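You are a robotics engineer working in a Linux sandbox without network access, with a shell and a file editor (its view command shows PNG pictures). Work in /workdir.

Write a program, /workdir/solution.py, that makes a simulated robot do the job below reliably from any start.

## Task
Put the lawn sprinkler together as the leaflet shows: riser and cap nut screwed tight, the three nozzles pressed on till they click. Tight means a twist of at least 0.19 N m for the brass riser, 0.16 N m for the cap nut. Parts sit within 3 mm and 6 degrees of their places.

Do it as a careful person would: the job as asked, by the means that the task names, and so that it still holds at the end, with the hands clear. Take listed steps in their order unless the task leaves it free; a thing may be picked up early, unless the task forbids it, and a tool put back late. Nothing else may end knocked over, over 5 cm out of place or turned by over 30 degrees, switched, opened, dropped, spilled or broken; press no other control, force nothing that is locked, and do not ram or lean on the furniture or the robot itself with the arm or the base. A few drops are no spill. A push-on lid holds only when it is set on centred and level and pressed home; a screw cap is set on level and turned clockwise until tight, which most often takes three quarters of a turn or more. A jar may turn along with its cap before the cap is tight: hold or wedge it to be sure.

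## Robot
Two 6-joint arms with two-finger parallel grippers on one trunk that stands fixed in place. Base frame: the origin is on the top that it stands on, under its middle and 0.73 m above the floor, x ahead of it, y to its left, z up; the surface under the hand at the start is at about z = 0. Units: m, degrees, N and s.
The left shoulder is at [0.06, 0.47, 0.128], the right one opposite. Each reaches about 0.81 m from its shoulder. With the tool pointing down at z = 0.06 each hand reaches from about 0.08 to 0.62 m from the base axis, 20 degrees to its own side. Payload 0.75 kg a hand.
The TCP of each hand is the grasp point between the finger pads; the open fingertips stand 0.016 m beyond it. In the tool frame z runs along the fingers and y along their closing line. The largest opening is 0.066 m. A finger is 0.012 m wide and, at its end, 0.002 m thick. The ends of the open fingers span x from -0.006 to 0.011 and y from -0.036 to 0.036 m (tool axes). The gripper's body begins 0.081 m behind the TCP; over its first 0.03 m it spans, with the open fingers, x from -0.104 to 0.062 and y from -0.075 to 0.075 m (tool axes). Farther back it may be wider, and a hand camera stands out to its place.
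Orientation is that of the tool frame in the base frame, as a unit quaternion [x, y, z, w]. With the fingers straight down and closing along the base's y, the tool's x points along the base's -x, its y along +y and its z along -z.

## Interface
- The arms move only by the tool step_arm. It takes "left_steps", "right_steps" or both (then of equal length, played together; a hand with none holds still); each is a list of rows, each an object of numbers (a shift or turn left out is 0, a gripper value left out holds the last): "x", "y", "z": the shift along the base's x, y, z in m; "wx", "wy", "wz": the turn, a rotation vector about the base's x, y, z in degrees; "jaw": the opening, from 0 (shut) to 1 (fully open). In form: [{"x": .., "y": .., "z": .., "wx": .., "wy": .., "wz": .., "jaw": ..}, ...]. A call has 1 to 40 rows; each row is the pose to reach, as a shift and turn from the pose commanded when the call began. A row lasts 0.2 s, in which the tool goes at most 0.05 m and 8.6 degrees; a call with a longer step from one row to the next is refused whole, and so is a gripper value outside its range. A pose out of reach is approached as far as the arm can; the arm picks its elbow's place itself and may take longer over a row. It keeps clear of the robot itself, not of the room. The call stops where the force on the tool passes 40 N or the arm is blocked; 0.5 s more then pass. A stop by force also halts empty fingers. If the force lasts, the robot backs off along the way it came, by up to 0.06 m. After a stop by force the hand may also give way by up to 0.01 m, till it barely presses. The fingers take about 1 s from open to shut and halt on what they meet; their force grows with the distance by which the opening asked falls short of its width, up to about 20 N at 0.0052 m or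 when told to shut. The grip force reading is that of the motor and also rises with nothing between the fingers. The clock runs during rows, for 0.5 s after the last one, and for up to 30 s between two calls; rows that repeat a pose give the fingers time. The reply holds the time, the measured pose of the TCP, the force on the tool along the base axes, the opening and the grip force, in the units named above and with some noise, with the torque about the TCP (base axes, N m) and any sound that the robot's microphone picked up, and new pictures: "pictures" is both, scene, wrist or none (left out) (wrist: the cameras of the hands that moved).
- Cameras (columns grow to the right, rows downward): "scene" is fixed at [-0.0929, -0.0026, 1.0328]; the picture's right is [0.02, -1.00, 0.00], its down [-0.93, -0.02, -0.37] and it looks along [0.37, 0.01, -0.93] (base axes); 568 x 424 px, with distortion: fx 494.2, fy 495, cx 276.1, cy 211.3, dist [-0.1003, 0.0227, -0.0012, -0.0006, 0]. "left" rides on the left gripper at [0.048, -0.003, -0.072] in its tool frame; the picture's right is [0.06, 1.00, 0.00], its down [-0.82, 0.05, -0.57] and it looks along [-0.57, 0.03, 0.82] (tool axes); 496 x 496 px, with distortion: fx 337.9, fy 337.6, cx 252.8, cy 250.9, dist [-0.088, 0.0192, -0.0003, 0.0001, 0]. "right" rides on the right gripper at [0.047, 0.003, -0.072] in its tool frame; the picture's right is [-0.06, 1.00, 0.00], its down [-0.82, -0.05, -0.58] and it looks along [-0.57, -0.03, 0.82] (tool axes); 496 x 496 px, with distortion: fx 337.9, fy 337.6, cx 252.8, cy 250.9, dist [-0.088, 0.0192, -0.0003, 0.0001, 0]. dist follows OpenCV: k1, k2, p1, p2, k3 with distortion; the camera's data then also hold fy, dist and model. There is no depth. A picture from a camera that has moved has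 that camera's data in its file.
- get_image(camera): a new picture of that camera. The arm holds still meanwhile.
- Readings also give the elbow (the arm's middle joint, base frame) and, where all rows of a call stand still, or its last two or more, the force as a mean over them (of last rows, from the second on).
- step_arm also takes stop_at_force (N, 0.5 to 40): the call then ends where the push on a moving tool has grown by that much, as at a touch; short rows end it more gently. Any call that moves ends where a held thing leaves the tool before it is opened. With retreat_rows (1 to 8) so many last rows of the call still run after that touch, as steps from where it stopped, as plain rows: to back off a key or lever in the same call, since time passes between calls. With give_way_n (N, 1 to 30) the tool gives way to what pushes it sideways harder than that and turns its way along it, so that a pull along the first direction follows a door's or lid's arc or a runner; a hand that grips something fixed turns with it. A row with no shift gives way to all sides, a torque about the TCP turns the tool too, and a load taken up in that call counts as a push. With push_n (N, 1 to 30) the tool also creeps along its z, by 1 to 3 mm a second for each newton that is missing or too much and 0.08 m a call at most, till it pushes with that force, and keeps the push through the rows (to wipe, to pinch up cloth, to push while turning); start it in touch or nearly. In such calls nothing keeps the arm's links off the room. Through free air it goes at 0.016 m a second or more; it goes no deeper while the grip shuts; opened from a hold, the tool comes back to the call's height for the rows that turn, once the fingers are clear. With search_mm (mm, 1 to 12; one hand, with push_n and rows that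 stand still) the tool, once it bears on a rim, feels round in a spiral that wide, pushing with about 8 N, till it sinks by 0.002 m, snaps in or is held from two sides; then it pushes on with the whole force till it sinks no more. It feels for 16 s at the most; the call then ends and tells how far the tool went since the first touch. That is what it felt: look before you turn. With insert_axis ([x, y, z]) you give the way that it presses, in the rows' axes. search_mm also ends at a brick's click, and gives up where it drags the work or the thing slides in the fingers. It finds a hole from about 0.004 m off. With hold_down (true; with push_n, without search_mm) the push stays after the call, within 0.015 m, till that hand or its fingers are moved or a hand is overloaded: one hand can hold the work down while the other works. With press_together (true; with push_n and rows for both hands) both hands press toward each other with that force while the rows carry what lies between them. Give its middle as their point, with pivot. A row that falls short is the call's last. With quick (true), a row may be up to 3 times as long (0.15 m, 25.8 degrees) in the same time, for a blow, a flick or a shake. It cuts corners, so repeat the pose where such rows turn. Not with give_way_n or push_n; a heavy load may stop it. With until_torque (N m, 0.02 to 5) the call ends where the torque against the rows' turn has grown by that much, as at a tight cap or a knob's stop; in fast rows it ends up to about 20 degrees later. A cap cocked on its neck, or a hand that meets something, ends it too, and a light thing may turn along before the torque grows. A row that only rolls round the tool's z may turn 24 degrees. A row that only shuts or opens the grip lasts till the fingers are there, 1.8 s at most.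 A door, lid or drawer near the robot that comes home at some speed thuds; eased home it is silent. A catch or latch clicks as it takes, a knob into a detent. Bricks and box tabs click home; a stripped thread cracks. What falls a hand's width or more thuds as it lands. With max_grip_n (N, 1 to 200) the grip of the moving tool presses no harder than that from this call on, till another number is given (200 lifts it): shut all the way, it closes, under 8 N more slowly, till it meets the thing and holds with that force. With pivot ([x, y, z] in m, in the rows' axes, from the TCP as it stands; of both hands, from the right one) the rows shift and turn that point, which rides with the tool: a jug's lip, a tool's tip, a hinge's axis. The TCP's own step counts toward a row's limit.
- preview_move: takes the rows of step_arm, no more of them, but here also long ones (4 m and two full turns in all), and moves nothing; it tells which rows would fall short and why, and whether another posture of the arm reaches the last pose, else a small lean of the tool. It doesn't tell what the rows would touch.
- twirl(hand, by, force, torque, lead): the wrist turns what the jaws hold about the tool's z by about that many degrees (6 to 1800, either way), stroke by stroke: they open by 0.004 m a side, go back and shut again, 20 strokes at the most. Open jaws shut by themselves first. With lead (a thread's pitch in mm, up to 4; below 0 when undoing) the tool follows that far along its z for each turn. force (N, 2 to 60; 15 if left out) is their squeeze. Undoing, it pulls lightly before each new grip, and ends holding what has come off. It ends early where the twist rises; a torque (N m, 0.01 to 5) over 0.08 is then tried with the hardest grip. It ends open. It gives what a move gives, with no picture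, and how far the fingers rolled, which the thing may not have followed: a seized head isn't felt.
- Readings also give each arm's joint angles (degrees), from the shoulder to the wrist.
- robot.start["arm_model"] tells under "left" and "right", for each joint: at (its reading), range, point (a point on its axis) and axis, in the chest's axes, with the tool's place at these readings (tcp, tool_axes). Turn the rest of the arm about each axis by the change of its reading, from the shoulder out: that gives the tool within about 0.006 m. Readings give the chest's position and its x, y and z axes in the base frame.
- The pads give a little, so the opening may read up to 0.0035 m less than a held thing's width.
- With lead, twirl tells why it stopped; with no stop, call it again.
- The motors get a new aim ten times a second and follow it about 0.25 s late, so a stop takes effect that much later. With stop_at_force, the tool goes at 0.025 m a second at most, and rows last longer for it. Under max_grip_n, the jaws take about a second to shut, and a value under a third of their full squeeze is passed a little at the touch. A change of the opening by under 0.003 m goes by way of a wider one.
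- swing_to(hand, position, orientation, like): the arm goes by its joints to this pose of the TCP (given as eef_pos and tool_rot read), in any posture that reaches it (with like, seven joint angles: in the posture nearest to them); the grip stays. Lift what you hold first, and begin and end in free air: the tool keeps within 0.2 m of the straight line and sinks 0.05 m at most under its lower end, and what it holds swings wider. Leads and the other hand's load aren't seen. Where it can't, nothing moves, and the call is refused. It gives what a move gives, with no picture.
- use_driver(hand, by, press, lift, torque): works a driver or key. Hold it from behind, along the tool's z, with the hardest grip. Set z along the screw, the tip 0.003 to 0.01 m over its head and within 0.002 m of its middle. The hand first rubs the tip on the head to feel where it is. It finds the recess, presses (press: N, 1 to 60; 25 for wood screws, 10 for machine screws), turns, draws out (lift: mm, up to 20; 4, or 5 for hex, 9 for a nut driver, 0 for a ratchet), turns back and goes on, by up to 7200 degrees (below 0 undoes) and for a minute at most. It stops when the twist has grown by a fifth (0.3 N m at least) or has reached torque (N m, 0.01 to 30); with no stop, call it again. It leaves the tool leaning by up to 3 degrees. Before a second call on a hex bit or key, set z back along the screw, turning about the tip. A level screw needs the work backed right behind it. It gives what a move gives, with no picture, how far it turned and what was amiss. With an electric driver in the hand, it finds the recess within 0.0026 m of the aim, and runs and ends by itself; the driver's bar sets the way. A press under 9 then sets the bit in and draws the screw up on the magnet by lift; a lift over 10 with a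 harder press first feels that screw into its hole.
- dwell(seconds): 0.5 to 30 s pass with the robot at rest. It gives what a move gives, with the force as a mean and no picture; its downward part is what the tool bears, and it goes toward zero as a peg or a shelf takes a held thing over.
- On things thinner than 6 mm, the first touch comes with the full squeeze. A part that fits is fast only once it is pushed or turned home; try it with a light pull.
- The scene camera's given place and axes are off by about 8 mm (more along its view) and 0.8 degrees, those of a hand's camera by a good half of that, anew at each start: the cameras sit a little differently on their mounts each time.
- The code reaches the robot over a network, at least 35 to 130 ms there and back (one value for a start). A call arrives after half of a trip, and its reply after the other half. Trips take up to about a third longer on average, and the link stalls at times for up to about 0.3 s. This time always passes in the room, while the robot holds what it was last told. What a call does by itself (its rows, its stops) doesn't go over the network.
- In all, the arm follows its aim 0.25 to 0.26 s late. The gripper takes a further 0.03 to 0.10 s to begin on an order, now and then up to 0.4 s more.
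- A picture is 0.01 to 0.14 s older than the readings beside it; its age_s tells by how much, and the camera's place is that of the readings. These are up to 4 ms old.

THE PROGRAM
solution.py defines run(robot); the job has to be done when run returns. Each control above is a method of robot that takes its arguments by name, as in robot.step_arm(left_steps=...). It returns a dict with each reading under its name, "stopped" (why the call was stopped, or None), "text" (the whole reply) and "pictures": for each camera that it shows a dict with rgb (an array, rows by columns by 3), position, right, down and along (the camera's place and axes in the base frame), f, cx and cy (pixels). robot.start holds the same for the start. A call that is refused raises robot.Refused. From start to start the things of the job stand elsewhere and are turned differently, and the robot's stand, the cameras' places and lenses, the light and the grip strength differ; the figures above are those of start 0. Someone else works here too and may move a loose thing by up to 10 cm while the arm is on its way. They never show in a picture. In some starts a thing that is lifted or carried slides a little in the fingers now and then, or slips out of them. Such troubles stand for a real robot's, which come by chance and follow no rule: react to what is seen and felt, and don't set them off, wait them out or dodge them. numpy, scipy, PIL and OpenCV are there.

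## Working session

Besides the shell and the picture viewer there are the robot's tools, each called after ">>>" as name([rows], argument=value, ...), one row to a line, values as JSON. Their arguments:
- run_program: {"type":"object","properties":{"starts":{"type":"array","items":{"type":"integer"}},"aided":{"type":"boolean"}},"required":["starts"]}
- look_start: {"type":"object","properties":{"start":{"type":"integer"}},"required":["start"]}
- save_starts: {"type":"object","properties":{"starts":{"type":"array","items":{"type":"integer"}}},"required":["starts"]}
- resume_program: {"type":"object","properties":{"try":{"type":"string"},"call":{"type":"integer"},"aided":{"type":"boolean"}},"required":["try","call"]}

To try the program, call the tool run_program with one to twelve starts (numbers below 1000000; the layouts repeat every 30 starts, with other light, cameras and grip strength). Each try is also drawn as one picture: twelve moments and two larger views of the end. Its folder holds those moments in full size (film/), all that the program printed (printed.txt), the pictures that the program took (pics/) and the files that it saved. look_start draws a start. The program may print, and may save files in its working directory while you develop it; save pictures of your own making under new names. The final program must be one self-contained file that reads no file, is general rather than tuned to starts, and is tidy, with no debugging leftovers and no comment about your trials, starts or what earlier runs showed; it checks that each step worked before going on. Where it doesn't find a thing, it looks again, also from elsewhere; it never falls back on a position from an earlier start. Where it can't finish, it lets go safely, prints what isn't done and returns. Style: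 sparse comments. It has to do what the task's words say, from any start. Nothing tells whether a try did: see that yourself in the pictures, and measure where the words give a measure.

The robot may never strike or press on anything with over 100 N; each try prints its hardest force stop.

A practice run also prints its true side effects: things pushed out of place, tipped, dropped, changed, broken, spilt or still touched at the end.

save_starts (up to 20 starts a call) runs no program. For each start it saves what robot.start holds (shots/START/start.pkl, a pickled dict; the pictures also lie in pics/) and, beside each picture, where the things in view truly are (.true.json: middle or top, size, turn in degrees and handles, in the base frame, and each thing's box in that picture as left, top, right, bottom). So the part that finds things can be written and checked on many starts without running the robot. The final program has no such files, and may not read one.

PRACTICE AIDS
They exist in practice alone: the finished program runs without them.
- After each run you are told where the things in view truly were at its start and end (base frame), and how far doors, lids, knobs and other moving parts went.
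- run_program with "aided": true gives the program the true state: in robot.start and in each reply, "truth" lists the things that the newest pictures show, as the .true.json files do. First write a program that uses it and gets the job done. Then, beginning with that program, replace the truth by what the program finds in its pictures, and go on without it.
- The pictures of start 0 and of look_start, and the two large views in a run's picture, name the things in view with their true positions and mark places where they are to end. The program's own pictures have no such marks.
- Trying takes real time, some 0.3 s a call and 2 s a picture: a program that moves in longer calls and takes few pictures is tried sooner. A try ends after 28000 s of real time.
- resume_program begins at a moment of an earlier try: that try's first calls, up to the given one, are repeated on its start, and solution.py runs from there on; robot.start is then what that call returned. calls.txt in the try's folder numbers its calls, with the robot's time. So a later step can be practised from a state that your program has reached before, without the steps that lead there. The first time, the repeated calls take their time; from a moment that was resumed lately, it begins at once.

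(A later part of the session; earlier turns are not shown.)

>>> run_program(starts=[364,368,369,370,374,375,380,362,366,372,377,378], aided=true)

```text
start 364: the program ran to its end; ended at 930 s after 616 calls; force stops 0; side effects: none; picture: runs/027_start364/film.png
truly, at the start (base frame, m): grit screen middle [0.275, -0.241, 0.014], turned 142.0 degrees; bearing bush middle [0.452, -0.228, 0.013], turned 148.0 degrees; three-arm rotor middle [0.4, 0.436, 0.024], turned -52.0 degrees; brass riser middle [0.381, -0.03, 0.052], turned -56.0 degrees; cap nut middle [0.23, 0.05, 0.023], turned 3.0 degrees; arm nozzle middle [0.258, -0.131, 0.024], turned -8.0 degrees; arm nozzle middle [0.305, -0.102, 0.024], turned 21.0 degrees; arm nozzle middle [0.213, -0.211, 0.012], turned -156.0 degrees; sprinkler foot middle [0.384, 0.13, 0.034], turned -90.0 degrees; grey work board middle [0.365, 0.13, 0.006], turned -90.0 degrees; leaflet middle [0.624, 0.114, 0.133], turned -88.0 degrees; washing basket middle [0.325, -0.43, 0.043], turned -90.0 degrees; blue t-shirt middle [0.333, -0.452, 0.048], its own corners (two of the hem, then the upper outer ends) [[0.427, -0.444, 0.008], [0.323, -0.471, 0.006], [0.414, -0.323, 0.016], [0.402, -0.512, 0.005]], the middle of its top edge [0.223, -0.42, 0.009], 12% lying open; grease tin middle [0.67, -0.29, 0.031], turned -90.0 degrees
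truly, at the end (base frame, m): bearing bush middle [0.365, 0.131, 0.08], turned 132.0 degrees; three-arm rotor middle [0.375, 0.12, 0.098], turned -102.0 degrees; brass riser middle [0.364, 0.131, 0.083], turned -38.0 degrees; cap nut middle [0.364, 0.131, 0.123], turned 36.0 degrees; arm nozzle middle [0.444, 0.131, 0.111], turned 34.0 degrees; arm nozzle middle [0.325, 0.062, 0.111], turned 26.0 degrees; arm nozzle middle [0.325, 0.2, 0.111], turned -11.0 degrees; blue t-shirt middle [0.333, -0.452, 0.048], its own corners (two of the hem, then the upper outer ends) [[0.427, -0.444, 0.008], [0.323, -0.471, 0.006], [0.414, -0.323, 0.016], [0.402, -0.512, 0.005]], the middle of its top edge [0.223, -0.42, 0.009], 12% lying open; washing basket middle [0.325, -0.43, 0.043], turned -90.0 degrees; grinding paste tin middle [0.63, -0.52, 0.024], turned -90.0 degrees; sprinkler foot middle [0.383, 0.131, 0.034], turned -90.0 degrees; grey work board middle [0.365, 0.13, 0.006], turned -90.0 degrees; hand cleaner tin middle [0.66, -0.41, 0.05], turned -90.0 degrees
The sprinkler is assembled.
calls 617 real 1138 cpu 52

start 368: the program ran to its end; ended at 1028 s after 709 calls; force stops 0; side effects: none; picture: runs/027_start368/film.png
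truly, at the start (base frame, m): grit screen middle [0.386, -0.154, 0.026], turned 61.0 degrees; bearing bush middle [0.444, -0.161, 0.018], turned 102.0 degrees; three-arm rotor middle [0.281, 0.377, 0.024], turned -162.0 degrees; brass riser middle [0.196, -0.126, 0.045], turned 112.0 degrees; cap nut middle [0.315, -0.242, 0.011], turned -53.0 degrees; arm nozzle middle [0.444, -0.234, 0.012], turned -117.0 degrees; arm nozzle middle [0.261, -0.241, 0.012], turned -129.0 degrees; arm nozzle middle [0.208, -0.034, 0.012], turned -163.0 degrees; sprinkler foot middle [0.384, 0.13, 0.034], turned -90.0 degrees; grey work board middle [0.365, 0.13, 0.006], turned -90.0 degrees; washing basket middle [0.325, -0.43, 0.043], turned -90.0 degrees; blue t-shirt middle [0.333, -0.453, 0.048], its own corners (two of the hem, then the upper outer ends) [[0.427, -0.444, 0.008], [0.323, -0.472, 0.006], [0.414, -0.324, 0.016], [0.402, -0.512, 0.005]], the middle of its top edge [0.223, -0.42, 0.009], 12% lying open; leaflet middle [0.629, 0.09, 0.133], turned -91.0 degrees; grease tin middle [0.67, -0.29, 0.031], turned -90.0 degrees
truly, at the end (base frame, m): bearing bush middle [0.365, 0.13, 0.08], turned 103.0 degrees; three-arm rotor middle [0.35, 0.128, 0.098], turned 138.0 degrees; brass riser middle [0.365, 0.131, 0.083], turned 114.0 degrees; cap nut middle [0.365, 0.131, 0.123], turned -49.0 degrees; arm nozzle middle [0.325, 0.2, 0.111], turned -155.0 degrees; arm nozzle middle [0.444, 0.131, 0.111], turned 154.0 degrees; blue t-shirt middle [0.333, -0.453, 0.048], its own corners (two of the hem, then the upper outer ends) [[0.427, -0.444, 0.008], [0.323, -0.472, 0.006], [0.414, -0.324, 0.016], [0.402, -0.512, 0.005]], the middle of its top edge [0.223, -0.42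, 0.009], 12% lying open; washing basket middle [0.325, -0.43, 0.043], turned -90.0 degrees; grinding paste tin middle [0.63, -0.52, 0.024], turned -90.0 degrees; sprinkler foot middle [0.384, 0.131, 0.034], turned -91.0 degrees; hand cleaner tin middle [0.66, -0.41, 0.05], turned -90.0 degrees; grey work board middle [0.365, 0.13, 0.006], turned -90.0 degrees
The sprinkler is assembled.
calls 710 real 1186 cpu 47

start 369: the program ran to its end; ended at 1240 s after 804 calls; force stops 0; side effects: none; picture: runs/027_start369/film.png
truly, at the start (base frame, m): grit screen middle [0.198, 0.043, 0.014], turned 102.0 degrees; bearing bush middle [0.555, -0.195, 0.006], turned 41.0 degrees; three-arm rotor middle [0.288, 0.39, 0.024], turned -151.0 degrees; brass riser middle [0.376, -0.032, 0.052], turned 10.0 degrees; cap nut middle [0.502, -0.133, 0.023], turned 151.0 degrees; arm nozzle middle [0.429, -0.022, 0.024], turned 170.0 degrees; arm nozzle middle [0.207, -0.019, 0.012], turned -7.0 degrees; arm nozzle middle [0.326, -0.101, 0.024], turned -66.0 degrees; sprinkler foot middle [0.384, 0.13, 0.034], turned -90.0 degrees; grey work board middle [0.365, 0.13, 0.006], turned -90.0 degrees; leaflet middle [0.63, 0.135, 0.133], turned -89.0 degrees; washing basket middle [0.325, -0.43, 0.043], turned -90.0 degrees; blue t-shirt middle [0.333, -0.453, 0.048], its own corners (two of the hem, then the upper outer ends) [[0.427, -0.444, 0.008], [0.323, -0.472, 0.006], [0.414, -0.324, 0.016], [0.402, -0.512, 0.005]], the middle of its top edge [0.223, -0.42, 0.009], 12% lying open; grease tin middle [0.67, -0.29, 0.031], turned -90.0 degrees
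truly, at the end (base frame, m): three-arm rotor middle [0.35, 0.127, 0.098], turned 139.0 degrees; brass riser middle [0.365, 0.13, 0.083], turned 9.0 degrees; cap nut middle [0.365, 0.13, 0.123], turned -141.0 degrees; arm nozzle middle [0.326, 0.06, 0.111], turned 149.0 degrees; arm nozzle middle [0.444, 0.131, 0.111], turned -47.0 degrees; arm nozzle middle [0.323, 0.198, 0.111], turned -41.0 degrees; blue t-shirt middle [0.333, -0.453, 0.048], its own corners (two of the hem, then the upper outer ends) [[0.427, -0.444, 0.008], [0.323, -0.472, 0.006], [0.414, -0.324, 0.016], [0.402, -0.512, 0.005]], the middle of its top edge [0.223, -0.42, 0.009], 12% lying open; washing basket middle [0.325, -0.43, 0.043], turned -90.0 degrees; grinding paste tin middle [0.63, -0.52, 0.024], turned -90.0 degrees; sprinkler foot middle [0.384, 0.13, 0.034], turned -91.0 degrees; hand cleaner tin middle [0.66, -0.41, 0.05], turned -90.0 degrees; grey work board middle [0.365, 0.13, 0.006], turned -90.0 degrees
Setback with the brass riser: the brass riser is not in the fingers
Setback with the bearing bush: the bearing bush is not where it was
Setback with the cap nut: the fingers cannot get at the cap nut
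Setback with the cap nut: the fingers cannot get at the cap nut
Setback with the cap nut: the fingers cannot get at the cap nut
Setback with the cap nut: the fingers cannot get at the cap nut
Setback with the cap nut: the fingers cannot get at the cap nut
Setback with the cap nut: the fingers cannot get at the cap nut
Setback with the cap nut: the fingers cannot get at the cap nut
The sprinkler is assembled.
calls 805 real 1351 cpu 53

start 370: the program ran to its end; ended at 1109 s after 741 calls; force stops 0; side effects: none; picture: runs/027_start370/film.png
truly, at the start (base frame, m): grit screen middle [0.487, -0.115, 0.026], turned -104.0 degrees; bearing bush middle [0.48, 0.006, 0.018], turned -169.0 degrees; three-arm rotor middle [0.306, 0.377, 0.024], turned -34.0 degrees; brass riser middle [0.276, -0.239, 0.047], turned -99.0 degrees; cap nut middle [0.426, -0.249, 0.011], turned 5.0 degrees; arm nozzle middle [0.379, -0.204, 0.024], turned -90.0 degrees; arm nozzle middle [0.433, 0.025, 0.024], turned -96.0 degrees; arm nozzle middle [0.205, 0.076, 0.012], turned 48.0 degrees; sprinkler foot middle [0.384, 0.13, 0.034], turned -90.0 degrees; grey work board middle [0.365, 0.13, 0.006], turned -90.0 degrees; leaflet middle [0.626, 0.131, 0.133], turned -89.0 degrees; washing basket middle [0.325, -0.43, 0.043], turned -90.0 degrees; blue t-shirt middle [0.333, -0.453, 0.048], its own corners (two of the hem, then the upper outer ends) [[0.427, -0.445, 0.008], [0.323, -0.472, 0.006], [0.413, -0.323, 0.016], [0.403, -0.513, 0.005]], the middle of its top edge [0.223, -0.421, 0.009], 12% lying open; grease tin middle [0.67, -0.29, 0.031], turned -90.0 degrees
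truly, at the end (base frame, m): bearing bush middle [0.365, 0.131, 0.08], turned -168.0 degrees; three-arm rotor middle [0.374, 0.12, 0.098], turned -103.0 degrees; brass riser middle [0.365, 0.131, 0.083], turned 172.0 degrees; cap nut middle [0.365, 0.131, 0.123], turned -120.0 degrees; arm nozzle middle [0.444, 0.131, 0.111], turned -77.0 degrees; arm nozzle middle [0.325, 0.201, 0.111], turned -86.0 degrees; blue t-shirt middle [0.333, -0.453, 0.048], its own corners (two of the hem, then the upper outer ends) [[0.427, -0.445, 0.008], [0.323, -0.472, 0.006], [0.413, -0.323, 0.016], [0.403, -0.513, 0.005]], the middle of its top edge [0.223, -0.421, 0.009], 12% lying open; washing basket middle [0.325, -0.43, 0.043], turned -90.0 degrees; grinding paste tin middle [0.63, -0.52, 0.024], turned -90.0 degrees; sprinkler foot middle [0.384, 0.131, 0.034], turned -90.0 degrees; hand cleaner tin middle [0.66, -0.41, 0.05], turned -90.0 degrees; grey work board middle [0.365, 0.13, 0.006], turned -90.0 degrees
The sprinkler is assembled.
calls 742 real 1317 cpu 45

start 374: the program ran to its end; ended at 1402 s after 897 calls; force stops 0; side effects: none; picture: runs/027_start374/film.png
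truly, at the start (base frame, m): grit screen middle [0.383, -0.243, 0.014], turned 64.0 degrees; bearing bush middle [0.192, -0.239, 0.006], turned -74.0 degrees; three-arm rotor middle [0.371, 0.422, 0.024], turned -78.0 degrees; brass riser middle [0.294, -0.198, 0.052], turned -113.0 degrees; cap nut middle [0.436, -0.127, 0.023], turned 52.0 degrees; arm nozzle middle [0.182, -0.096, 0.012], turned 128.0 degrees; arm nozzle middle [0.386, -0.009, 0.024], turned 165.0 degrees; arm nozzle middle [0.21, 0.054, 0.012], turned 53.0 degrees; sprinkler foot middle [0.384, 0.13, 0.034], turned -90.0 degrees; grey work board middle [0.365, 0.13, 0.006], turned -90.0 degrees; leaflet middle [0.615, 0.13, 0.133], turned -90.0 degrees; washing basket middle [0.325, -0.43, 0.043], turned -90.0 degrees; blue t-shirt middle [0.333, -0.453, 0.048], its own corners (two of the hem, then the upper outer ends) [[0.427, -0.444, 0.008], [0.323, -0.472, 0.006], [0.414, -0.324, 0.016], [0.402, -0.512, 0.005]], the middle of its top edge [0.223, -0.42, 0.009], 12% lying open; grease tin middle [0.67, -0.29, 0.031], turned -90.0 degrees
truly, at the end (base frame, m): bearing bush middle [0.365, 0.13, 0.08], turned -103.0 degrees; three-arm rotor middle [0.375, 0.119, 0.098], turned -102.0 degrees; brass riser middle [0.365, 0.13, 0.083], turned -115.0 degrees; cap nut middle [0.365, 0.13, 0.123], turned 141.0 degrees; arm nozzle middle [0.444, 0.13, 0.111], turned 142.0 degrees; arm nozzle middle [0.325, 0.199, 0.111], turned 150.0 degrees; arm nozzle middle [0.325, 0.061, 0.111], turned -3.0 degrees; blue t-shirt middle [0.333, -0.453, 0.048], its own corners (two of the hem, then the upper outer ends) [[0.427, -0.444, 0.008], [0.323, -0.472, 0.006], [0.414, -0.324, 0.016], [0.402,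 -0.512, 0.005]], the middle of its top edge [0.223, -0.42, 0.009], 12% lying open; washing basket middle [0.325, -0.43, 0.043], turned -90.0 degrees; grinding paste tin middle [0.63, -0.52, 0.024], turned -90.0 degrees; sprinkler foot middle [0.384, 0.13, 0.034], turned -91.0 degrees; hand cleaner tin middle [0.66, -0.41, 0.05], turned -90.0 degrees; grey work board middle [0.365, 0.13, 0.006], turned -90.0 degrees
Setback with the brass riser: the brass riser is not where it was
Setback with the nozzle: the nozzle did not click
The sprinkler is assembled.
calls 898 real 1556 cpu 79

start 375: the program ran to its end; ended at 1207 s after 820 calls; force stops 0; side effects: none; picture: runs/027_start375/film.png
truly, at the start (base frame, m): grit screen middle [0.24, 0.163, 0.026], turned 59.0 degrees; bearing bush middle [0.381, -0.248, 0.006], turned -107.0 degrees; three-arm rotor middle [0.392, 0.35, 0.024], turned 104.0 degrees; brass riser middle [0.422, -0.076, 0.052], turned 97.0 degrees; cap nut middle [0.31, -0.128, 0.023], turned -56.0 degrees; arm nozzle middle [0.371, -0.2, 0.024], turned 48.0 degrees; arm nozzle middle [0.198, 0.077, 0.012], turned -115.0 degrees; arm nozzle middle [0.253, -0.032, 0.024], turned 49.0 degrees; blue t-shirt middle [0.333, -0.453, 0.048], its own corners (two of the hem, then the upper outer ends) [[0.427, -0.444, 0.008], [0.323, -0.472, 0.006], [0.414, -0.324, 0.016], [0.402, -0.512, 0.005]], the middle of its top edge [0.223, -0.42, 0.009], 12% lying open; washing basket middle [0.325, -0.43, 0.043], turned -90.0 degrees; grinding paste tin middle [0.63, -0.52, 0.024], turned -90.0 degrees; hand cleaner tin middle [0.66, -0.41, 0.05], turned -90.0 degrees; sprinkler foot middle [0.384, 0.13, 0.034], turned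 -90.0 degrees; grey work board middle [0.365, 0.13, 0.006], turned -90.0 degrees; grease tin middle [0.67, -0.29, 0.031], turned -90.0 degrees; leaflet middle [0.628, 0.105, 0.133], turned -90.0 degrees
truly, at the end (base frame, m): bearing bush middle [0.364, 0.131, 0.08], turned 102.0 degrees; three-arm rotor middle [0.355, 0.143, 0.098], turned 71.0 degrees; brass riser middle [0.364, 0.132, 0.083], turned 126.0 degrees; cap nut middle [0.364, 0.132, 0.123], turned -38.0 degrees; arm nozzle middle [0.411, 0.195, 0.111], turned 66.0 degrees; arm nozzle middle [0.284, 0.141, 0.111], turned 116.0 degrees; blue t-shirt middle [0.333, -0.453, 0.048], its own corners (two of the hem, then the upper outer ends) [[0.427, -0.444, 0.008], [0.323, -0.472, 0.006], [0.414, -0.324, 0.016], [0.402, -0.512, 0.005]], the middle of its top edge [0.223, -0.42, 0.009], 12% lying open; washing basket middle [0.325, -0.43, 0.043], turned -90.0 degrees; grinding paste tin middle [0.63, -0.52, 0.024], turned -90.0 degrees; sprinkler foot middle [0.383, 0.131, 0.034], turned -91.0 degrees; hand cleaner tin middle [0.66, -0.41, 0.05], turned -90.0 degrees; grey work board middle [0.365, 0.13, 0.006], turned -90.0 degrees
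truly, parts that move: white mailer left front ear turns from 90 (shut) to 0 (open) degrees: -0 at the start, -0 to -0 on the way, -0 at the end; white mailer front wall turns from 90 (shut) to 0 (open) degrees: 0 at the start, 0 to 0 on the way, 0 at the end
Setback with the grit screen: the grit screen is not where it was
Setback with the brass riser: the brass riser has shifted in the fingers
Setback with the bearing bush: the bearing bush is not seen on its place
Setback with the nozzle: the nozzle did not click
Setback with the nozzle: the nozzle did not click
The sprinkler is assembled.
calls 821 real 1397 cpu 64

start 380: the program ran to its end; ended at 1049 s after 707 calls; force stops 0; side effects: none; picture: runs/027_start380/film.png
truly, at the start (base frame, m): grit screen middle [0.518, -0.135, 0.014], turned -54.0 degrees; bearing bush middle [0.474, -0.204, 0.018], turned 119.0 degrees; three-arm rotor middle [0.353, 0.331, 0.024], turned -38.0 degrees; brass riser middle [0.366, -0.041, 0.052], turned -175.0 degrees; cap nut middle [0.249, 0.047, 0.023], turned -81.0 degrees; arm nozzle middle [0.19, -0.076, 0.012], turned -53.0 degrees; arm nozzle middle [0.204, -0.204, 0.012], turned -95.0 degrees; arm nozzle middle [0.335, -0.256, 0.009], turned 18.0 degrees; sprinkler foot middle [0.384, 0.13, 0.034], turned -90.0 degrees; grey work board middle [0.365, 0.13, 0.006], turned -90.0 degrees; leaflet middle [0.618, 0.135, 0.133], turned -90.0 degrees; washing basket middle [0.325, -0.43, 0.043], turned -90.0 degrees; blue t-shirt middle [0.333, -0.452, 0.048], its own corners (two of the hem, then the upper outer ends) [[0.427, -0.444, 0.008], [0.323, -0.471, 0.006], [0.414, -0.323, 0.016], [0.402, -0.512, 0.005]], the middle of its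 top edge [0.223, -0.42, 0.009], 12% lying open; grease tin middle [0.67, -0.29, 0.031], turned -90.0 degrees
truly, at the end (base frame, m): three-arm rotor middle [0.373, 0.121, 0.098], turned -103.0 degrees; brass riser middle [0.364, 0.132, 0.083], turned 175.0 degrees; cap nut middle [0.364, 0.132, 0.123], turned -106.0 degrees; arm nozzle middle [0.322, 0.064, 0.111], turned -42.0 degrees; arm nozzle middle [0.443, 0.13, 0.111], turned -89.0 degrees; blue t-shirt middle [0.333, -0.452, 0.048], its own corners (two of the hem, then the upper outer ends) [[0.427, -0.444, 0.008], [0.323, -0.471, 0.006], [0.414, -0.323, 0.016], [0.402, -0.512, 0.005]], the middle of its top edge [0.223, -0.42, 0.009], 12% lying open; washing basket middle [0.325, -0.43, 0.043], turned -90.0 degrees; grinding paste tin middle [0.63, -0.52, 0.024], turned -90.0 degrees; sprinkler foot middle [0.383, 0.132, 0.034], turned -91.0 degrees; hand cleaner tin middle [0.66, -0.41, 0.05], turned -90.0 degrees; grey work board middle [0.365, 0.13, 0.006], turned -90.0 degrees
truly, parts that move: white mailer left front ear turns from 90 (shut) to 0 (open) degrees: -0 at the start, -0 to -0 on the way, -0 at the end; white mailer front wall turns from 90 (shut) to 0 (open) degrees: 0 at the start, 0 to 0 on the way, 0 at the end; white mailer right front ear turns from 90 (shut) to 0 (open) degrees: -0 at the start, -0 to -0 on the way, -0 at the end
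Setback with the nozzle: the nozzle is not where it was
The sprinkler is assembled.
calls 708 real 1209 cpu 50

start 362: the program ran to its end; ended at 790 s after 546 calls; force stops 0; side effects: none; picture: runs/027_start362/film.png
truly, at the start (base frame, m): grit screen middle [0.209, -0.268, 0.014], turned -145.0 degrees; bearing bush middle [0.293, -0.178, 0.018], turned -179.0 degrees; three-arm rotor middle [0.281, 0.19, 0.024], turned 136.0 degrees; brass riser middle [0.202, -0.046, 0.046], turned -16.0 degrees; cap nut middle [0.233, -0.39, 0.011], turned -7.0 degrees; arm nozzle middle [0.359, -0.396, 0.012], turned 69.0 degrees; arm nozzle middle [0.435, -0.177, 0.024], turned -43.0 degrees; arm nozzle middle [0.492, -0.26, 0.024], turned -55.0 degrees; sprinkler foot middle [0.384, -0.02, 0.034], turned -90.0 degrees; washing basket middle [0.325, -0.58, 0.043], turned -90.0 degrees; grey work board middle [0.365, -0.02, 0.006], turned -90.0 degrees; blue t-shirt middle [0.333, -0.603, 0.048], its own corners (two of the hem, then the upper outer ends) [[0.427, -0.594, 0.008], [0.323, -0.622, 0.006], [0.414, -0.474, 0.016], [0.402, -0.662, 0.005]], the middle of its top edge [0.223, -0.57, 0.009], 12% lying open; blue tray middle [0.295, 0.79, 0.018], turned -90.0 degrees; grease tin middle [0.67, -0.44, 0.031], turned -90.0 degrees; leaflet middle [0.633, -0.019, 0.133], turned -90.0 degrees
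truly, at the end (base frame, m): three-arm rotor middle [0.349, -0.023, 0.098], turned 137.0 degrees; brass riser middle [0.364, -0.021, 0.083], turned 7.0 degrees; cap nut middle [0.364, -0.021, 0.123], turned 148.0 degrees; arm nozzle middle [0.325, 0.049, 0.111], turned -139.0 degrees; arm nozzle middle [0.323, -0.089, 0.111], turned -33.0 degrees; arm nozzle middle [0.443, -0.022, 0.111], turned -12.0 degrees; blue t-shirt middle [0.333, -0.603, 0.048], its own corners (two of the hem, then the upper outer ends) [[0.427, -0.594, 0.008], [0.323, -0.622, 0.006], [0.414, -0.474, 0.016], [0.402, -0.662, 0.005]], the middle of its top edge [0.223, -0.57, 0.009], 12% lying open; washing basket middle [0.325, -0.58, 0.043], turned -90.0 degrees; blue tray middle [0.295, 0.79, 0.018], turned -90.0 degrees; hand cleaner tin middle [0.66, -0.56, 0.05], turned -90.0 degrees; grease tin middle [0.67, -0.44, 0.031], turned -90.0 degrees
The sprinkler is assembled.
calls 547 real 940 cpu 28

start 366: the program ran to its end; ended at 896 s after 621 calls; force stops 0; side effects: none; picture: runs/027_start366/film.png
truly, at the start (base frame, m): grit screen middle [0.26, -0.319, 0.026], turned -35.0 degrees; bearing bush middle [0.487, -0.283, 0.018], turned -17.0 degrees; three-arm rotor middle [0.294, 0.303, 0.024], turned 121.0 degrees; brass riser middle [0.462, -0.162, 0.052], turned 76.0 degrees; cap nut middle [0.193, -0.287, 0.011], turned -31.0 degrees; arm nozzle middle [0.383, -0.292, 0.024], turned 45.0 degrees; arm nozzle middle [0.312, -0.305, 0.024], turned 24.0 degrees; arm nozzle middle [0.428, -0.231, 0.024], turned -19.0 degrees; sprinkler foot middle [0.384, 0.03, 0.034], turned -90.0 degrees; grey work board middle [0.365, 0.03, 0.006],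 turned -90.0 degrees; leaflet middle [0.631, 0.017, 0.133], turned -89.0 degrees; washing basket middle [0.325, -0.53, 0.043], turned -90.0 degrees; blue t-shirt middle [0.333, -0.553, 0.048], its own corners (two of the hem, then the upper outer ends) [[0.427, -0.544, 0.008], [0.323, -0.572, 0.006], [0.414, -0.424, 0.016], [0.402, -0.612, 0.005]], the middle of its top edge [0.223, -0.52, 0.009], 12% lying open
truly, at the end (base frame, m): bearing bush middle [0.365, 0.032, 0.08], turned 4.0 degrees; three-arm rotor middle [0.351, 0.027, 0.098], turned 139.0 degrees; brass riser middle [0.365, 0.031, 0.083], turned 105.0 degrees; cap nut middle [0.365, 0.031, 0.123], turned 35.0 degrees; arm nozzle middle [0.445, 0.032, 0.111], turned 81.0 degrees; arm nozzle middle [0.326, -0.039, 0.111], turned 76.0 degrees; arm nozzle middle [0.324, 0.099, 0.111], turned -2.0 degrees; blue t-shirt middle [0.333, -0.553, 0.048], its own corners (two of the hem, then the upper outer ends) [[0.427, -0.544, 0.008], [0.323, -0.572, 0.006], [0.414, -0.424, 0.016], [0.402, -0.612, 0.005]], the middle of its top edge [0.223, -0.52, 0.009], 12% lying open; washing basket middle [0.325, -0.53, 0.043], turned -90.0 degrees; hand cleaner tin middle [0.66, -0.51, 0.05], turned -90.0 degrees; grinding paste tin middle [0.63, -0.62, 0.024], turned -90.0 degrees; grease tin middle [0.67, -0.39, 0.031], turned -90.0 degrees
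Setback with the grit screen: the grit screen is not where it was
The sprinkler is assembled.
calls 622 real 1115 cpu 27

start 372: the program ran to its end; ended at 1070 s after 715 calls; force stops 0; side effects: none; picture: runs/027_start372/film.png
truly, at the start (base frame, m): grit screen middle [0.246, -0.093, 0.026], turned -117.0 degrees; bearing bush middle [0.115, -0.194, 0.006], turned 84.0 degrees; three-arm rotor middle [0.333, 0.265, 0.024], turned -100.0 degrees; brass riser middle [0.383, -0.13, 0.052], turned 18.0 degrees; cap nut middle [0.47, -0.298, 0.023], turned 40.0 degrees; arm nozzle middle [0.255, -0.235, 0.024], turned -92.0 degrees; arm nozzle middle [0.286, -0.314, 0.024], turned 172.0 degrees; arm nozzle middle [0.318, -0.17, 0.024], turned 146.0 degrees; sprinkler foot middle [0.384, 0.03, 0.034], turned -90.0 degrees; grey work board middle [0.365, 0.03, 0.006], turned -90.0 degrees; leaflet middle [0.63, 0.06, 0.133], turned -90.0 degrees; washing basket middle [0.325, -0.53, 0.043], turned -90.0 degrees; blue t-shirt middle [0.333, -0.553, 0.048], its own corners (two of the hem, then the upper outer ends) [[0.427, -0.544, 0.008], [0.323, -0.572, 0.006], [0.414, -0.424, 0.016], [0.402, -0.612, 0.005]], the middle of its top edge [0.223, -0.52, 0.009], 12% lying open; grease tin middle [0.67, -0.39, 0.031], turned -90.0 degrees
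truly, at the end (base frame, m): bearing bush middle [0.364, 0.031, 0.08], turned 74.0 degrees; three-arm rotor middle [0.374, 0.02, 0.098], turned -104.0 degrees; brass riser middle [0.365, 0.031, 0.083], turned 33.0 degrees; cap nut middle [0.365, 0.031, 0.123], turned -68.0 degrees; arm nozzle middle [0.326, 0.101, 0.111], turned -127.0 degrees; arm nozzle middle [0.443, 0.029, 0.111], turned -4.0 degrees; arm nozzle middle [0.322, -0.037, 0.111], turned 157.0 degrees; blue t-shirt middle [0.333, -0.553, 0.048], its own corners (two of the hem, then the upper outer ends) [[0.427, -0.544, 0.008], [0.323, -0.572, 0.006], [0.414, -0.424, 0.016], [0.402, -0.612, 0.005]], the middle of its top edge [0.223, -0.52, 0.009], 12% lying open; washing basket middle [0.325, -0.53, 0.043], turned -90.0 degrees; hand cleaner tin middle [0.66, -0.51, 0.05], turned -90.0 degrees; grinding paste tin middle [0.63, -0.62, 0.024], turned -90.0 degrees
Setback with the cap nut: the cap nut has shifted in the fingers
Setback with the nozzle: the nozzle has shifted in the fingers
The sprinkler is assembled.
calls 716 real 1284 cpu 47

start 377: the program ran to its end; ended at 848 s after 611 calls; force stops 0; side effects: none; picture: runs/027_start377/film.png
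truly, at the start (base frame, m): grit screen middle [0.352, -0.267, 0.026], turned 161.0 degrees; bearing bush middle [0.226, -0.167, 0.018], turned -125.0 degrees; three-arm rotor middle [0.248, 0.192, 0.024], turned 84.0 degrees; brass riser middle [0.476, -0.322, 0.052], turned 5.0 degrees; cap nut middle [0.239, -0.039, 0.023], turned -6.0 degrees; arm nozzle middle [0.493, -0.269, 0.024], turned -111.0 degrees; arm nozzle middle [0.242, -0.368, 0.024], turned 80.0 degrees; arm nozzle middle [0.307, -0.244, 0.024], turned -101.0 degrees; sprinkler foot middle [0.384, -0.02, 0.034], turned -90.0 degrees; grey work board middle [0.365, -0.02, 0.006], turned -90.0 degrees; leaflet middle [0.615, -0.02, 0.133], turned -90.0 degrees; washing basket middle [0.325, -0.58, 0.043], turned -90.0 degrees; blue t-shirt middle [0.333, -0.602, 0.048], its own corners (two of the hem, then the upper outer ends) [[0.427, -0.594, 0.008], [0.323, -0.621, 0.006], [0.414, -0.473, 0.016], [0.403, -0.662, 0.005]], the middle of its top edge [0.223, -0.57, 0.009], 12% lying open
truly, at the end (base frame, m): bearing bush middle [0.363, -0.022, 0.08], turned -122.0 degrees; three-arm rotor middle [0.349, -0.025, 0.098], turned 138.0 degrees; brass riser middle [0.363, -0.022, 0.083], turned -21.0 degrees; cap nut middle [0.363, -0.022, 0.123], turned -16.0 degrees; arm nozzle middle [0.323, 0.047, 0.111], turned -46.0 degrees; arm nozzle middle [0.443, -0.022, 0.112], turned 171.0 degrees; arm nozzle middle [0.324, -0.091, 0.111], turned -82.0 degrees; blue t-shirt middle [0.333, -0.602, 0.048], its own corners (two of the hem, then the upper outer ends) [[0.427, -0.594, 0.008], [0.323, -0.621, 0.006], [0.414, -0.473, 0.016], [0.403, -0.662, 0.005]], the middle of its top edge [0.223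, -0.57, 0.009], 12% lying open; washing basket middle [0.325, -0.58, 0.043], turned -90.0 degrees; hand cleaner tin middle [0.66, -0.56, 0.05], turned -90.0 degrees; grease tin middle [0.67, -0.44, 0.031], turned -90.0 degrees
The sprinkler is assembled.
calls 612 real 1118 cpu 26

start 378: the program ran to its end; ended at 812 s after 580 calls; force stops 0; side effects: none; picture: runs/027_start378/film.png
truly, at the start (base frame, m): grit screen middle [0.207, -0.226, 0.014], turned 87.0 degrees; bearing bush middle [0.57, -0.359, 0.006], turned -59.0 degrees; three-arm rotor middle [0.362, 0.224, 0.024], turned -151.0 degrees; brass riser middle [0.459, -0.371, 0.052], turned 177.0 degrees; cap nut middle [0.457, -0.22, 0.023], turned -179.0 degrees; arm nozzle middle [0.243, -0.374, 0.024], turned -43.0 degrees; arm nozzle middle [0.485, -0.294, 0.024], turned 8.0 degrees; arm nozzle middle [0.199, -0.115, 0.012], turned -36.0 degrees; sprinkler foot middle [0.384, -0.07, 0.034], turned -90.0 degrees; grey work board middle [0.365, -0.07, 0.006], turned -90.0 degrees; leaflet middle [0.622, -0.086, 0.133], turned -92.0 degrees; washing basket middle [0.325, -0.63, 0.043], turned -90.0 degrees; grease tin middle [0.67, -0.49, 0.031], turned -90.0 degrees; blue t-shirt middle [0.333, -0.653, 0.048], its own corners (two of the hem, then the upper outer ends) [[0.427, -0.644, 0.008], [0.323, -0.672, 0.006], [0.414, -0.524, 0.016], [0.402, -0.712, 0.005]], the middle of its top edge [0.223, -0.62, 0.009], 12% lying open
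truly, at the end (base frame, m): bearing bush middle [0.361, -0.072, 0.08], turned 36.0 degrees; three-arm rotor middle [0.347, -0.076, 0.098], turned 137.0 degrees; brass riser middle [0.361, -0.072, 0.083], turned -112.0 degrees; cap nut middle [0.361, -0.072, 0.123], turned 179.0 degrees; arm nozzle middle [0.322, -0.003, 0.111], turned -12.0 degrees; arm nozzle middle [0.441, -0.073, 0.111], turned 40.0 degrees; arm nozzle middle [0.321, -0.141, 0.111], turned -2.0 degrees; blue t-shirt middle [0.333, -0.653, 0.048], its own corners (two of the hem, then the upper outer ends) [[0.427, -0.644, 0.008], [0.323, -0.672, 0.006], [0.414, -0.524, 0.016], [0.402, -0.712, 0.005]], the middle of its top edge [0.223, -0.62, 0.009], 12% lying open; washing basket middle [0.325, -0.63, 0.043], turned -90.0 degrees; blue tray middle [0.295, 0.74, 0.018], turned -90.0 degrees; grease tin middle [0.67, -0.49, 0.031], turned -90.0 degrees; hand cleaner tin middle [0.66, -0.61, 0.05], turned -90.0 degrees
The sprinkler is assembled.
calls 581 real 1013 cpu 26
```

```bash
cd /workdir; cp -r src /tmp/src_027; grep -l "leant\|thud\|crack" runs/027*/out.txt; grep -h "heard" runs/027*/out.txt | sed 's/.*text: //' | sort | uniq -c; grep "ROUTE" runs/027*/out.txt | cut -c1-120; grep -v "step left\| cal \|text: stops\|coloured" runs/027_start369/out.txt | grep -B3 -A3 SETBACK | cut -c1-200
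```

```text
     36 heard: snap
runs/027_start364/out.txt:[553 828s] ROUTE 7 0.11 0 0
runs/027_start372/out.txt:[537 841s] ROUTE 7 0.1016 0 0
runs/027_start374/out.txt:[99 196s] ROUTE 7 0.1018 0 0
runs/027_start374/out.txt:[317 538s] ROUTE 7 0.0953 0 0
runs/027_start374/out.txt:[418 676s] ROUTE 7 0.0881 0 0
runs/027_start374/out.txt:[714 1104s] ROUTE 7 0.042 0 0
runs/027_start378/out.txt:[216 352s] ROUTE 12 0.0003 -0.0914 0
runs/027_start380/out.txt:[653 979s] ROUTE 7 0.11 0 0
[108 195s] loose brass riser share 0.84 pos [374.39 -34.02  12.02] tilt 0.2 moved [-3.08 -0.04  0.74  0.26 -0.12 -0.  ] TRUE [0.376, -0.032] 0.012 t0 y10
[111 197s] at grasp [-0.48 -0.54 -0.74 -0.02 -0.19 -0.43]
[113 200s] gripped 0.0499 31.3
[115 202s] SETBACK brass riser the brass riser is not in the fingers
[121 210s] foot foot share 0.78 pos [365.6  127.82  12.06] tilt 0.0 moved [ 0.17 -0.32 -0.33 -0.03  0.   -0.  ] TRUE [0.384, 0.13] 0.012 t0 y-90
[121 210s] perch brass riser share 0.23 pos [365.53 127.58  47.87] tilt 0.1 moved [-0.07 -0.23  4.22  0.02  0.08  0.  ] TRUE [0.377, -0.029] 0.012 t0 y5
[127 223s] examined brass riser share 1.65 pos [376.22 -31.35  11.24] tilt 0.0 moved  TRUE [0.377, -0.029] 0.012 t0 y5
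--
[282 444s] examined bearing bush share 1.89 pos [151.11 -80.23  -0.35] tilt 0.0 moved  TRUE [0.149, -0.076] 0.0 t0 y122
[282 444s] plan bearing bush 0.0041 direct left 0.0 squeeze 0.0
[285 457s] loose bearing bush share 0.01 pos [148.97 -78.5   -0.39] tilt 0.0 moved [-2.14  1.73 -0.03 -0.   -0.    0.  ] TRUE [0.18, -0.035] 0.0 t0 y116
[285 457s] SETBACK bearing bush the bearing bush is not where it was
[291 466s] foot foot share 0.97 pos [365.44 127.83  12.02] tilt 0.0 moved [ 0.37  0.7  -0.72 -0.04  0.02 -0.  ] TRUE [0.384, 0.13] 0.012 t0 y-90
[291 466s] perch bearing bush share 0.23 pos [365.44 127.94  77.64] tilt 0.0 moved [-0.    0.1   4.02 -0.04  0.   -0.  ] TRUE [0.18, -0.035] 0.0 t0 y116
[298 482s] examined bearing bush share 1.93 pos [182.02 -38.67  -0.35] tilt 0.0 moved  TRUE [0.18, -0.035] 0.0 t0 y116
--
[376 569s] foot foot share 0.84 pos [365.7  128.    12.18] tilt 0.0 moved [ 0.24  0.07  0.2  -0.    0.    0.  ] TRUE [0.384, 0.13] 0.012 t0 y-90
[376 569s] perch rotor share 0.61 pos [365.35 128.47  88.35] tilt 0.8 moved [-0.35  0.47  2.77 -0.    0.79  0.53] TRUE [0.351, 0.126] 0.085 t0 y140
[376 569s] CHECKPOINT 4
[376 569s] SETBACK cap nut the fingers cannot get at the cap nut
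[382 578s] foot foot share 0.88 pos [365.53 127.62  11.66] tilt 0.0 moved [-0.17 -0.38 -0.51 -0.03  0.01 -0.  ] TRUE [0.384, 0.13] 0.012 t0 y-90
[382 578s] rotor rotor share 0.55 pos [365.66 127.25  84.99] tilt 0.0 moved [ 0.13 -0.37 -0.07 -0.03  0.01  0.99] TRUE [0.351, 0.126] 0.085 t0 y140
[382 578s] perch cap nut share 0.18 pos [364.73 127.96 108.54] tilt 0.1 moved [-0.8   0.34 -2.92 -0.04 -0.1  -0.  ] TRUE [0.502, -0.133] 0.012 t0 y151
[399 607s] examined cap nut share 1.63 pos [ 504.05 -131.03    9.17] tilt 15.1 moved  TRUE [0.502, -0.133] 0.012 t0 y151
[399 607s] SETBACK cap nut the fingers cannot get at the cap nut
[406 623s] foot foot share 0.79 pos [365.58 127.96  11.45] tilt 0.0 moved [ 0.05  0.34 -0.21  0.   -0.01 -0.  ] TRUE [0.384, 0.13] 0.012 t0 y-90
[406 623s] rotor rotor share 0.64 pos [366.1  127.45  84.58] tilt 0.0 moved [ 0.52 -0.51 -0.27 -0.02  0.04  0.2 ] TRUE [0.351, 0.126] 0.085 t0 y140
[406 623s] perch cap nut share 0.29 pos [365.72 128.87 107.81] tilt 0.1 moved [ 0.14  0.92 -3.44 -0.1   0.03 -0.  ] TRUE [0.502, -0.133] 0.012 t0 y151
[423 652s] examined cap nut share 1.60 pos [ 506.32 -132.83    8.34] tilt 12.3 moved  TRUE [0.502, -0.133] 0.012 t0 y151
[423 652s] SETBACK cap nut the fingers cannot get at the cap nut
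[430 665s] foot foot share 0.87 pos [365.73 127.98  11.63] tilt 0.0 moved [ 0.15  0.02  0.18 -0.03  0.01 -0.  ] TRUE [0.384, 0.13] 0.012 t0 y-90
[430 665s] rotor rotor share 0.61 pos [365.9  127.75  85.14] tilt 0.1 moved [ 0.17 -0.24  0.11 -0.01  0.09  0.45] TRUE [0.351, 0.126] 0.085 t0 y140
[430 665s] perch cap nut share 0.17 pos [365.89 127.8  124.75] tilt 0.1 moved [ 0.16 -0.19 13.32  0.06  0.07  0.  ] TRUE [0.502, -0.133] 0.012 t0 y151
[447 693s] examined cap nut share 1.51 pos [ 506.7  -133.35    9.58] tilt 15.1 moved  TRUE [0.502, -0.133] 0.012 t0 y151
[447 693s] SETBACK cap nut the fingers cannot get at the cap nut
[454 707s] foot foot share 0.92 pos [365.23 127.88  11.47] tilt 0.0 moved [-0.5  -0.1  -0.17 -0.02  0.02 -0.  ] TRUE [0.384, 0.13] 0.012 t0 y-90
[454 707s] rotor rotor share 0.55 pos [365.45 127.45  84.88] tilt 0.1 moved [ 0.22 -0.43  0.02 -0.04  0.03  0.2 ] TRUE [0.351, 0.126] 0.085 t0 y140
[454 707s] perch cap nut share 0.23 pos [365.46 128.19 124.61] tilt 0.1 moved [ 0.23  0.31 13.34 -0.05 -0.05  0.  ] TRUE [0.502, -0.133] 0.012 t0 y151
[471 738s] examined cap nut share 1.54 pos [ 506.6  -133.29    8.89] tilt 14.5 moved  TRUE [0.502, -0.133] 0.012 t0 y151
[471 738s] SETBACK cap nut the fingers cannot get at the cap nut
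[478 754s] foot foot share 0.82 pos [365.91 128.07  11.45] tilt 0.0 moved [ 0.68  0.19 -0.02 -0.   -0.01 -0.  ] TRUE [0.384, 0.13] 0.012 t0 y-90
[478 754s] rotor rotor share 0.65 pos [366.37 127.61  84.63] tilt 0.1 moved [ 0.46 -0.46 -0.22 -0.03  0.05  0.21] TRUE [0.351, 0.126] 0.085 t0 y140
[478 754s] perch cap nut share 0.29 pos [365.96 129.02 107.78] tilt 0.1 moved [ 0.04  0.95 -3.47 -0.1   0.02  0.  ] TRUE [0.502, -0.133] 0.012 t0 y151
[495 785s] examined cap nut share 1.58 pos [ 506.87 -133.35    9.03] tilt 15.5 moved  TRUE [0.502, -0.133] 0.012 t0 y151
[495 785s] SETBACK cap nut the fingers cannot get at the cap nut
[502 798s] foot foot share 0.88 pos [365.61 127.85  11.45] tilt 0.0 moved [-0.3  -0.22 -0.   -0.03  0.01  0.  ] TRUE [0.384, 0.13] 0.012 t0 y-90
[502 798s] rotor rotor share 0.62 pos [365.81 127.33  84.9 ] tilt 0.0 moved [ 0.2  -0.52  0.05  0.01  0.02  0.45] TRUE [0.351, 0.126] 0.085 t0 y140
[502 798s] perch cap nut share 0.17 pos [365.67 127.8  119.97] tilt 0.1 moved [ 0.06 -0.06  8.73  0.07  0.02 -0.  ] TRUE [0.502, -0.133] 0.012 t0 y151
[519 830s] examined cap nut share 1.62 pos [ 503.98 -131.36    9.02] tilt 13.8 moved  TRUE [0.502, -0.133] 0.012 t0 y151
[519 830s] SETBACK cap nut the fingers cannot get at the cap nut
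[526 843s] foot foot share 0.88 pos [365.71 127.69  11.78] tilt 0.0 moved [ 0.1  -0.16  0.34 -0.03  0.01 -0.  ] TRUE [0.384, 0.13] 0.012 t0 y-90
[526 843s] rotor rotor share 0.57 pos [365.77 127.29  85.17] tilt 0.1 moved [ 0.07 -0.4  -0.01 -0.02  0.1   0.3 ] TRUE [0.351, 0.126] 0.085 t0 y140
[526 843s] perch cap nut share 0.22 pos [365.87 127.69 124.49] tilt 0.0 moved [ 0.16 -0.   12.9   0.03 -0.03  0.  ] TRUE [0.502, -0.133] 0.012 t0 y151
```

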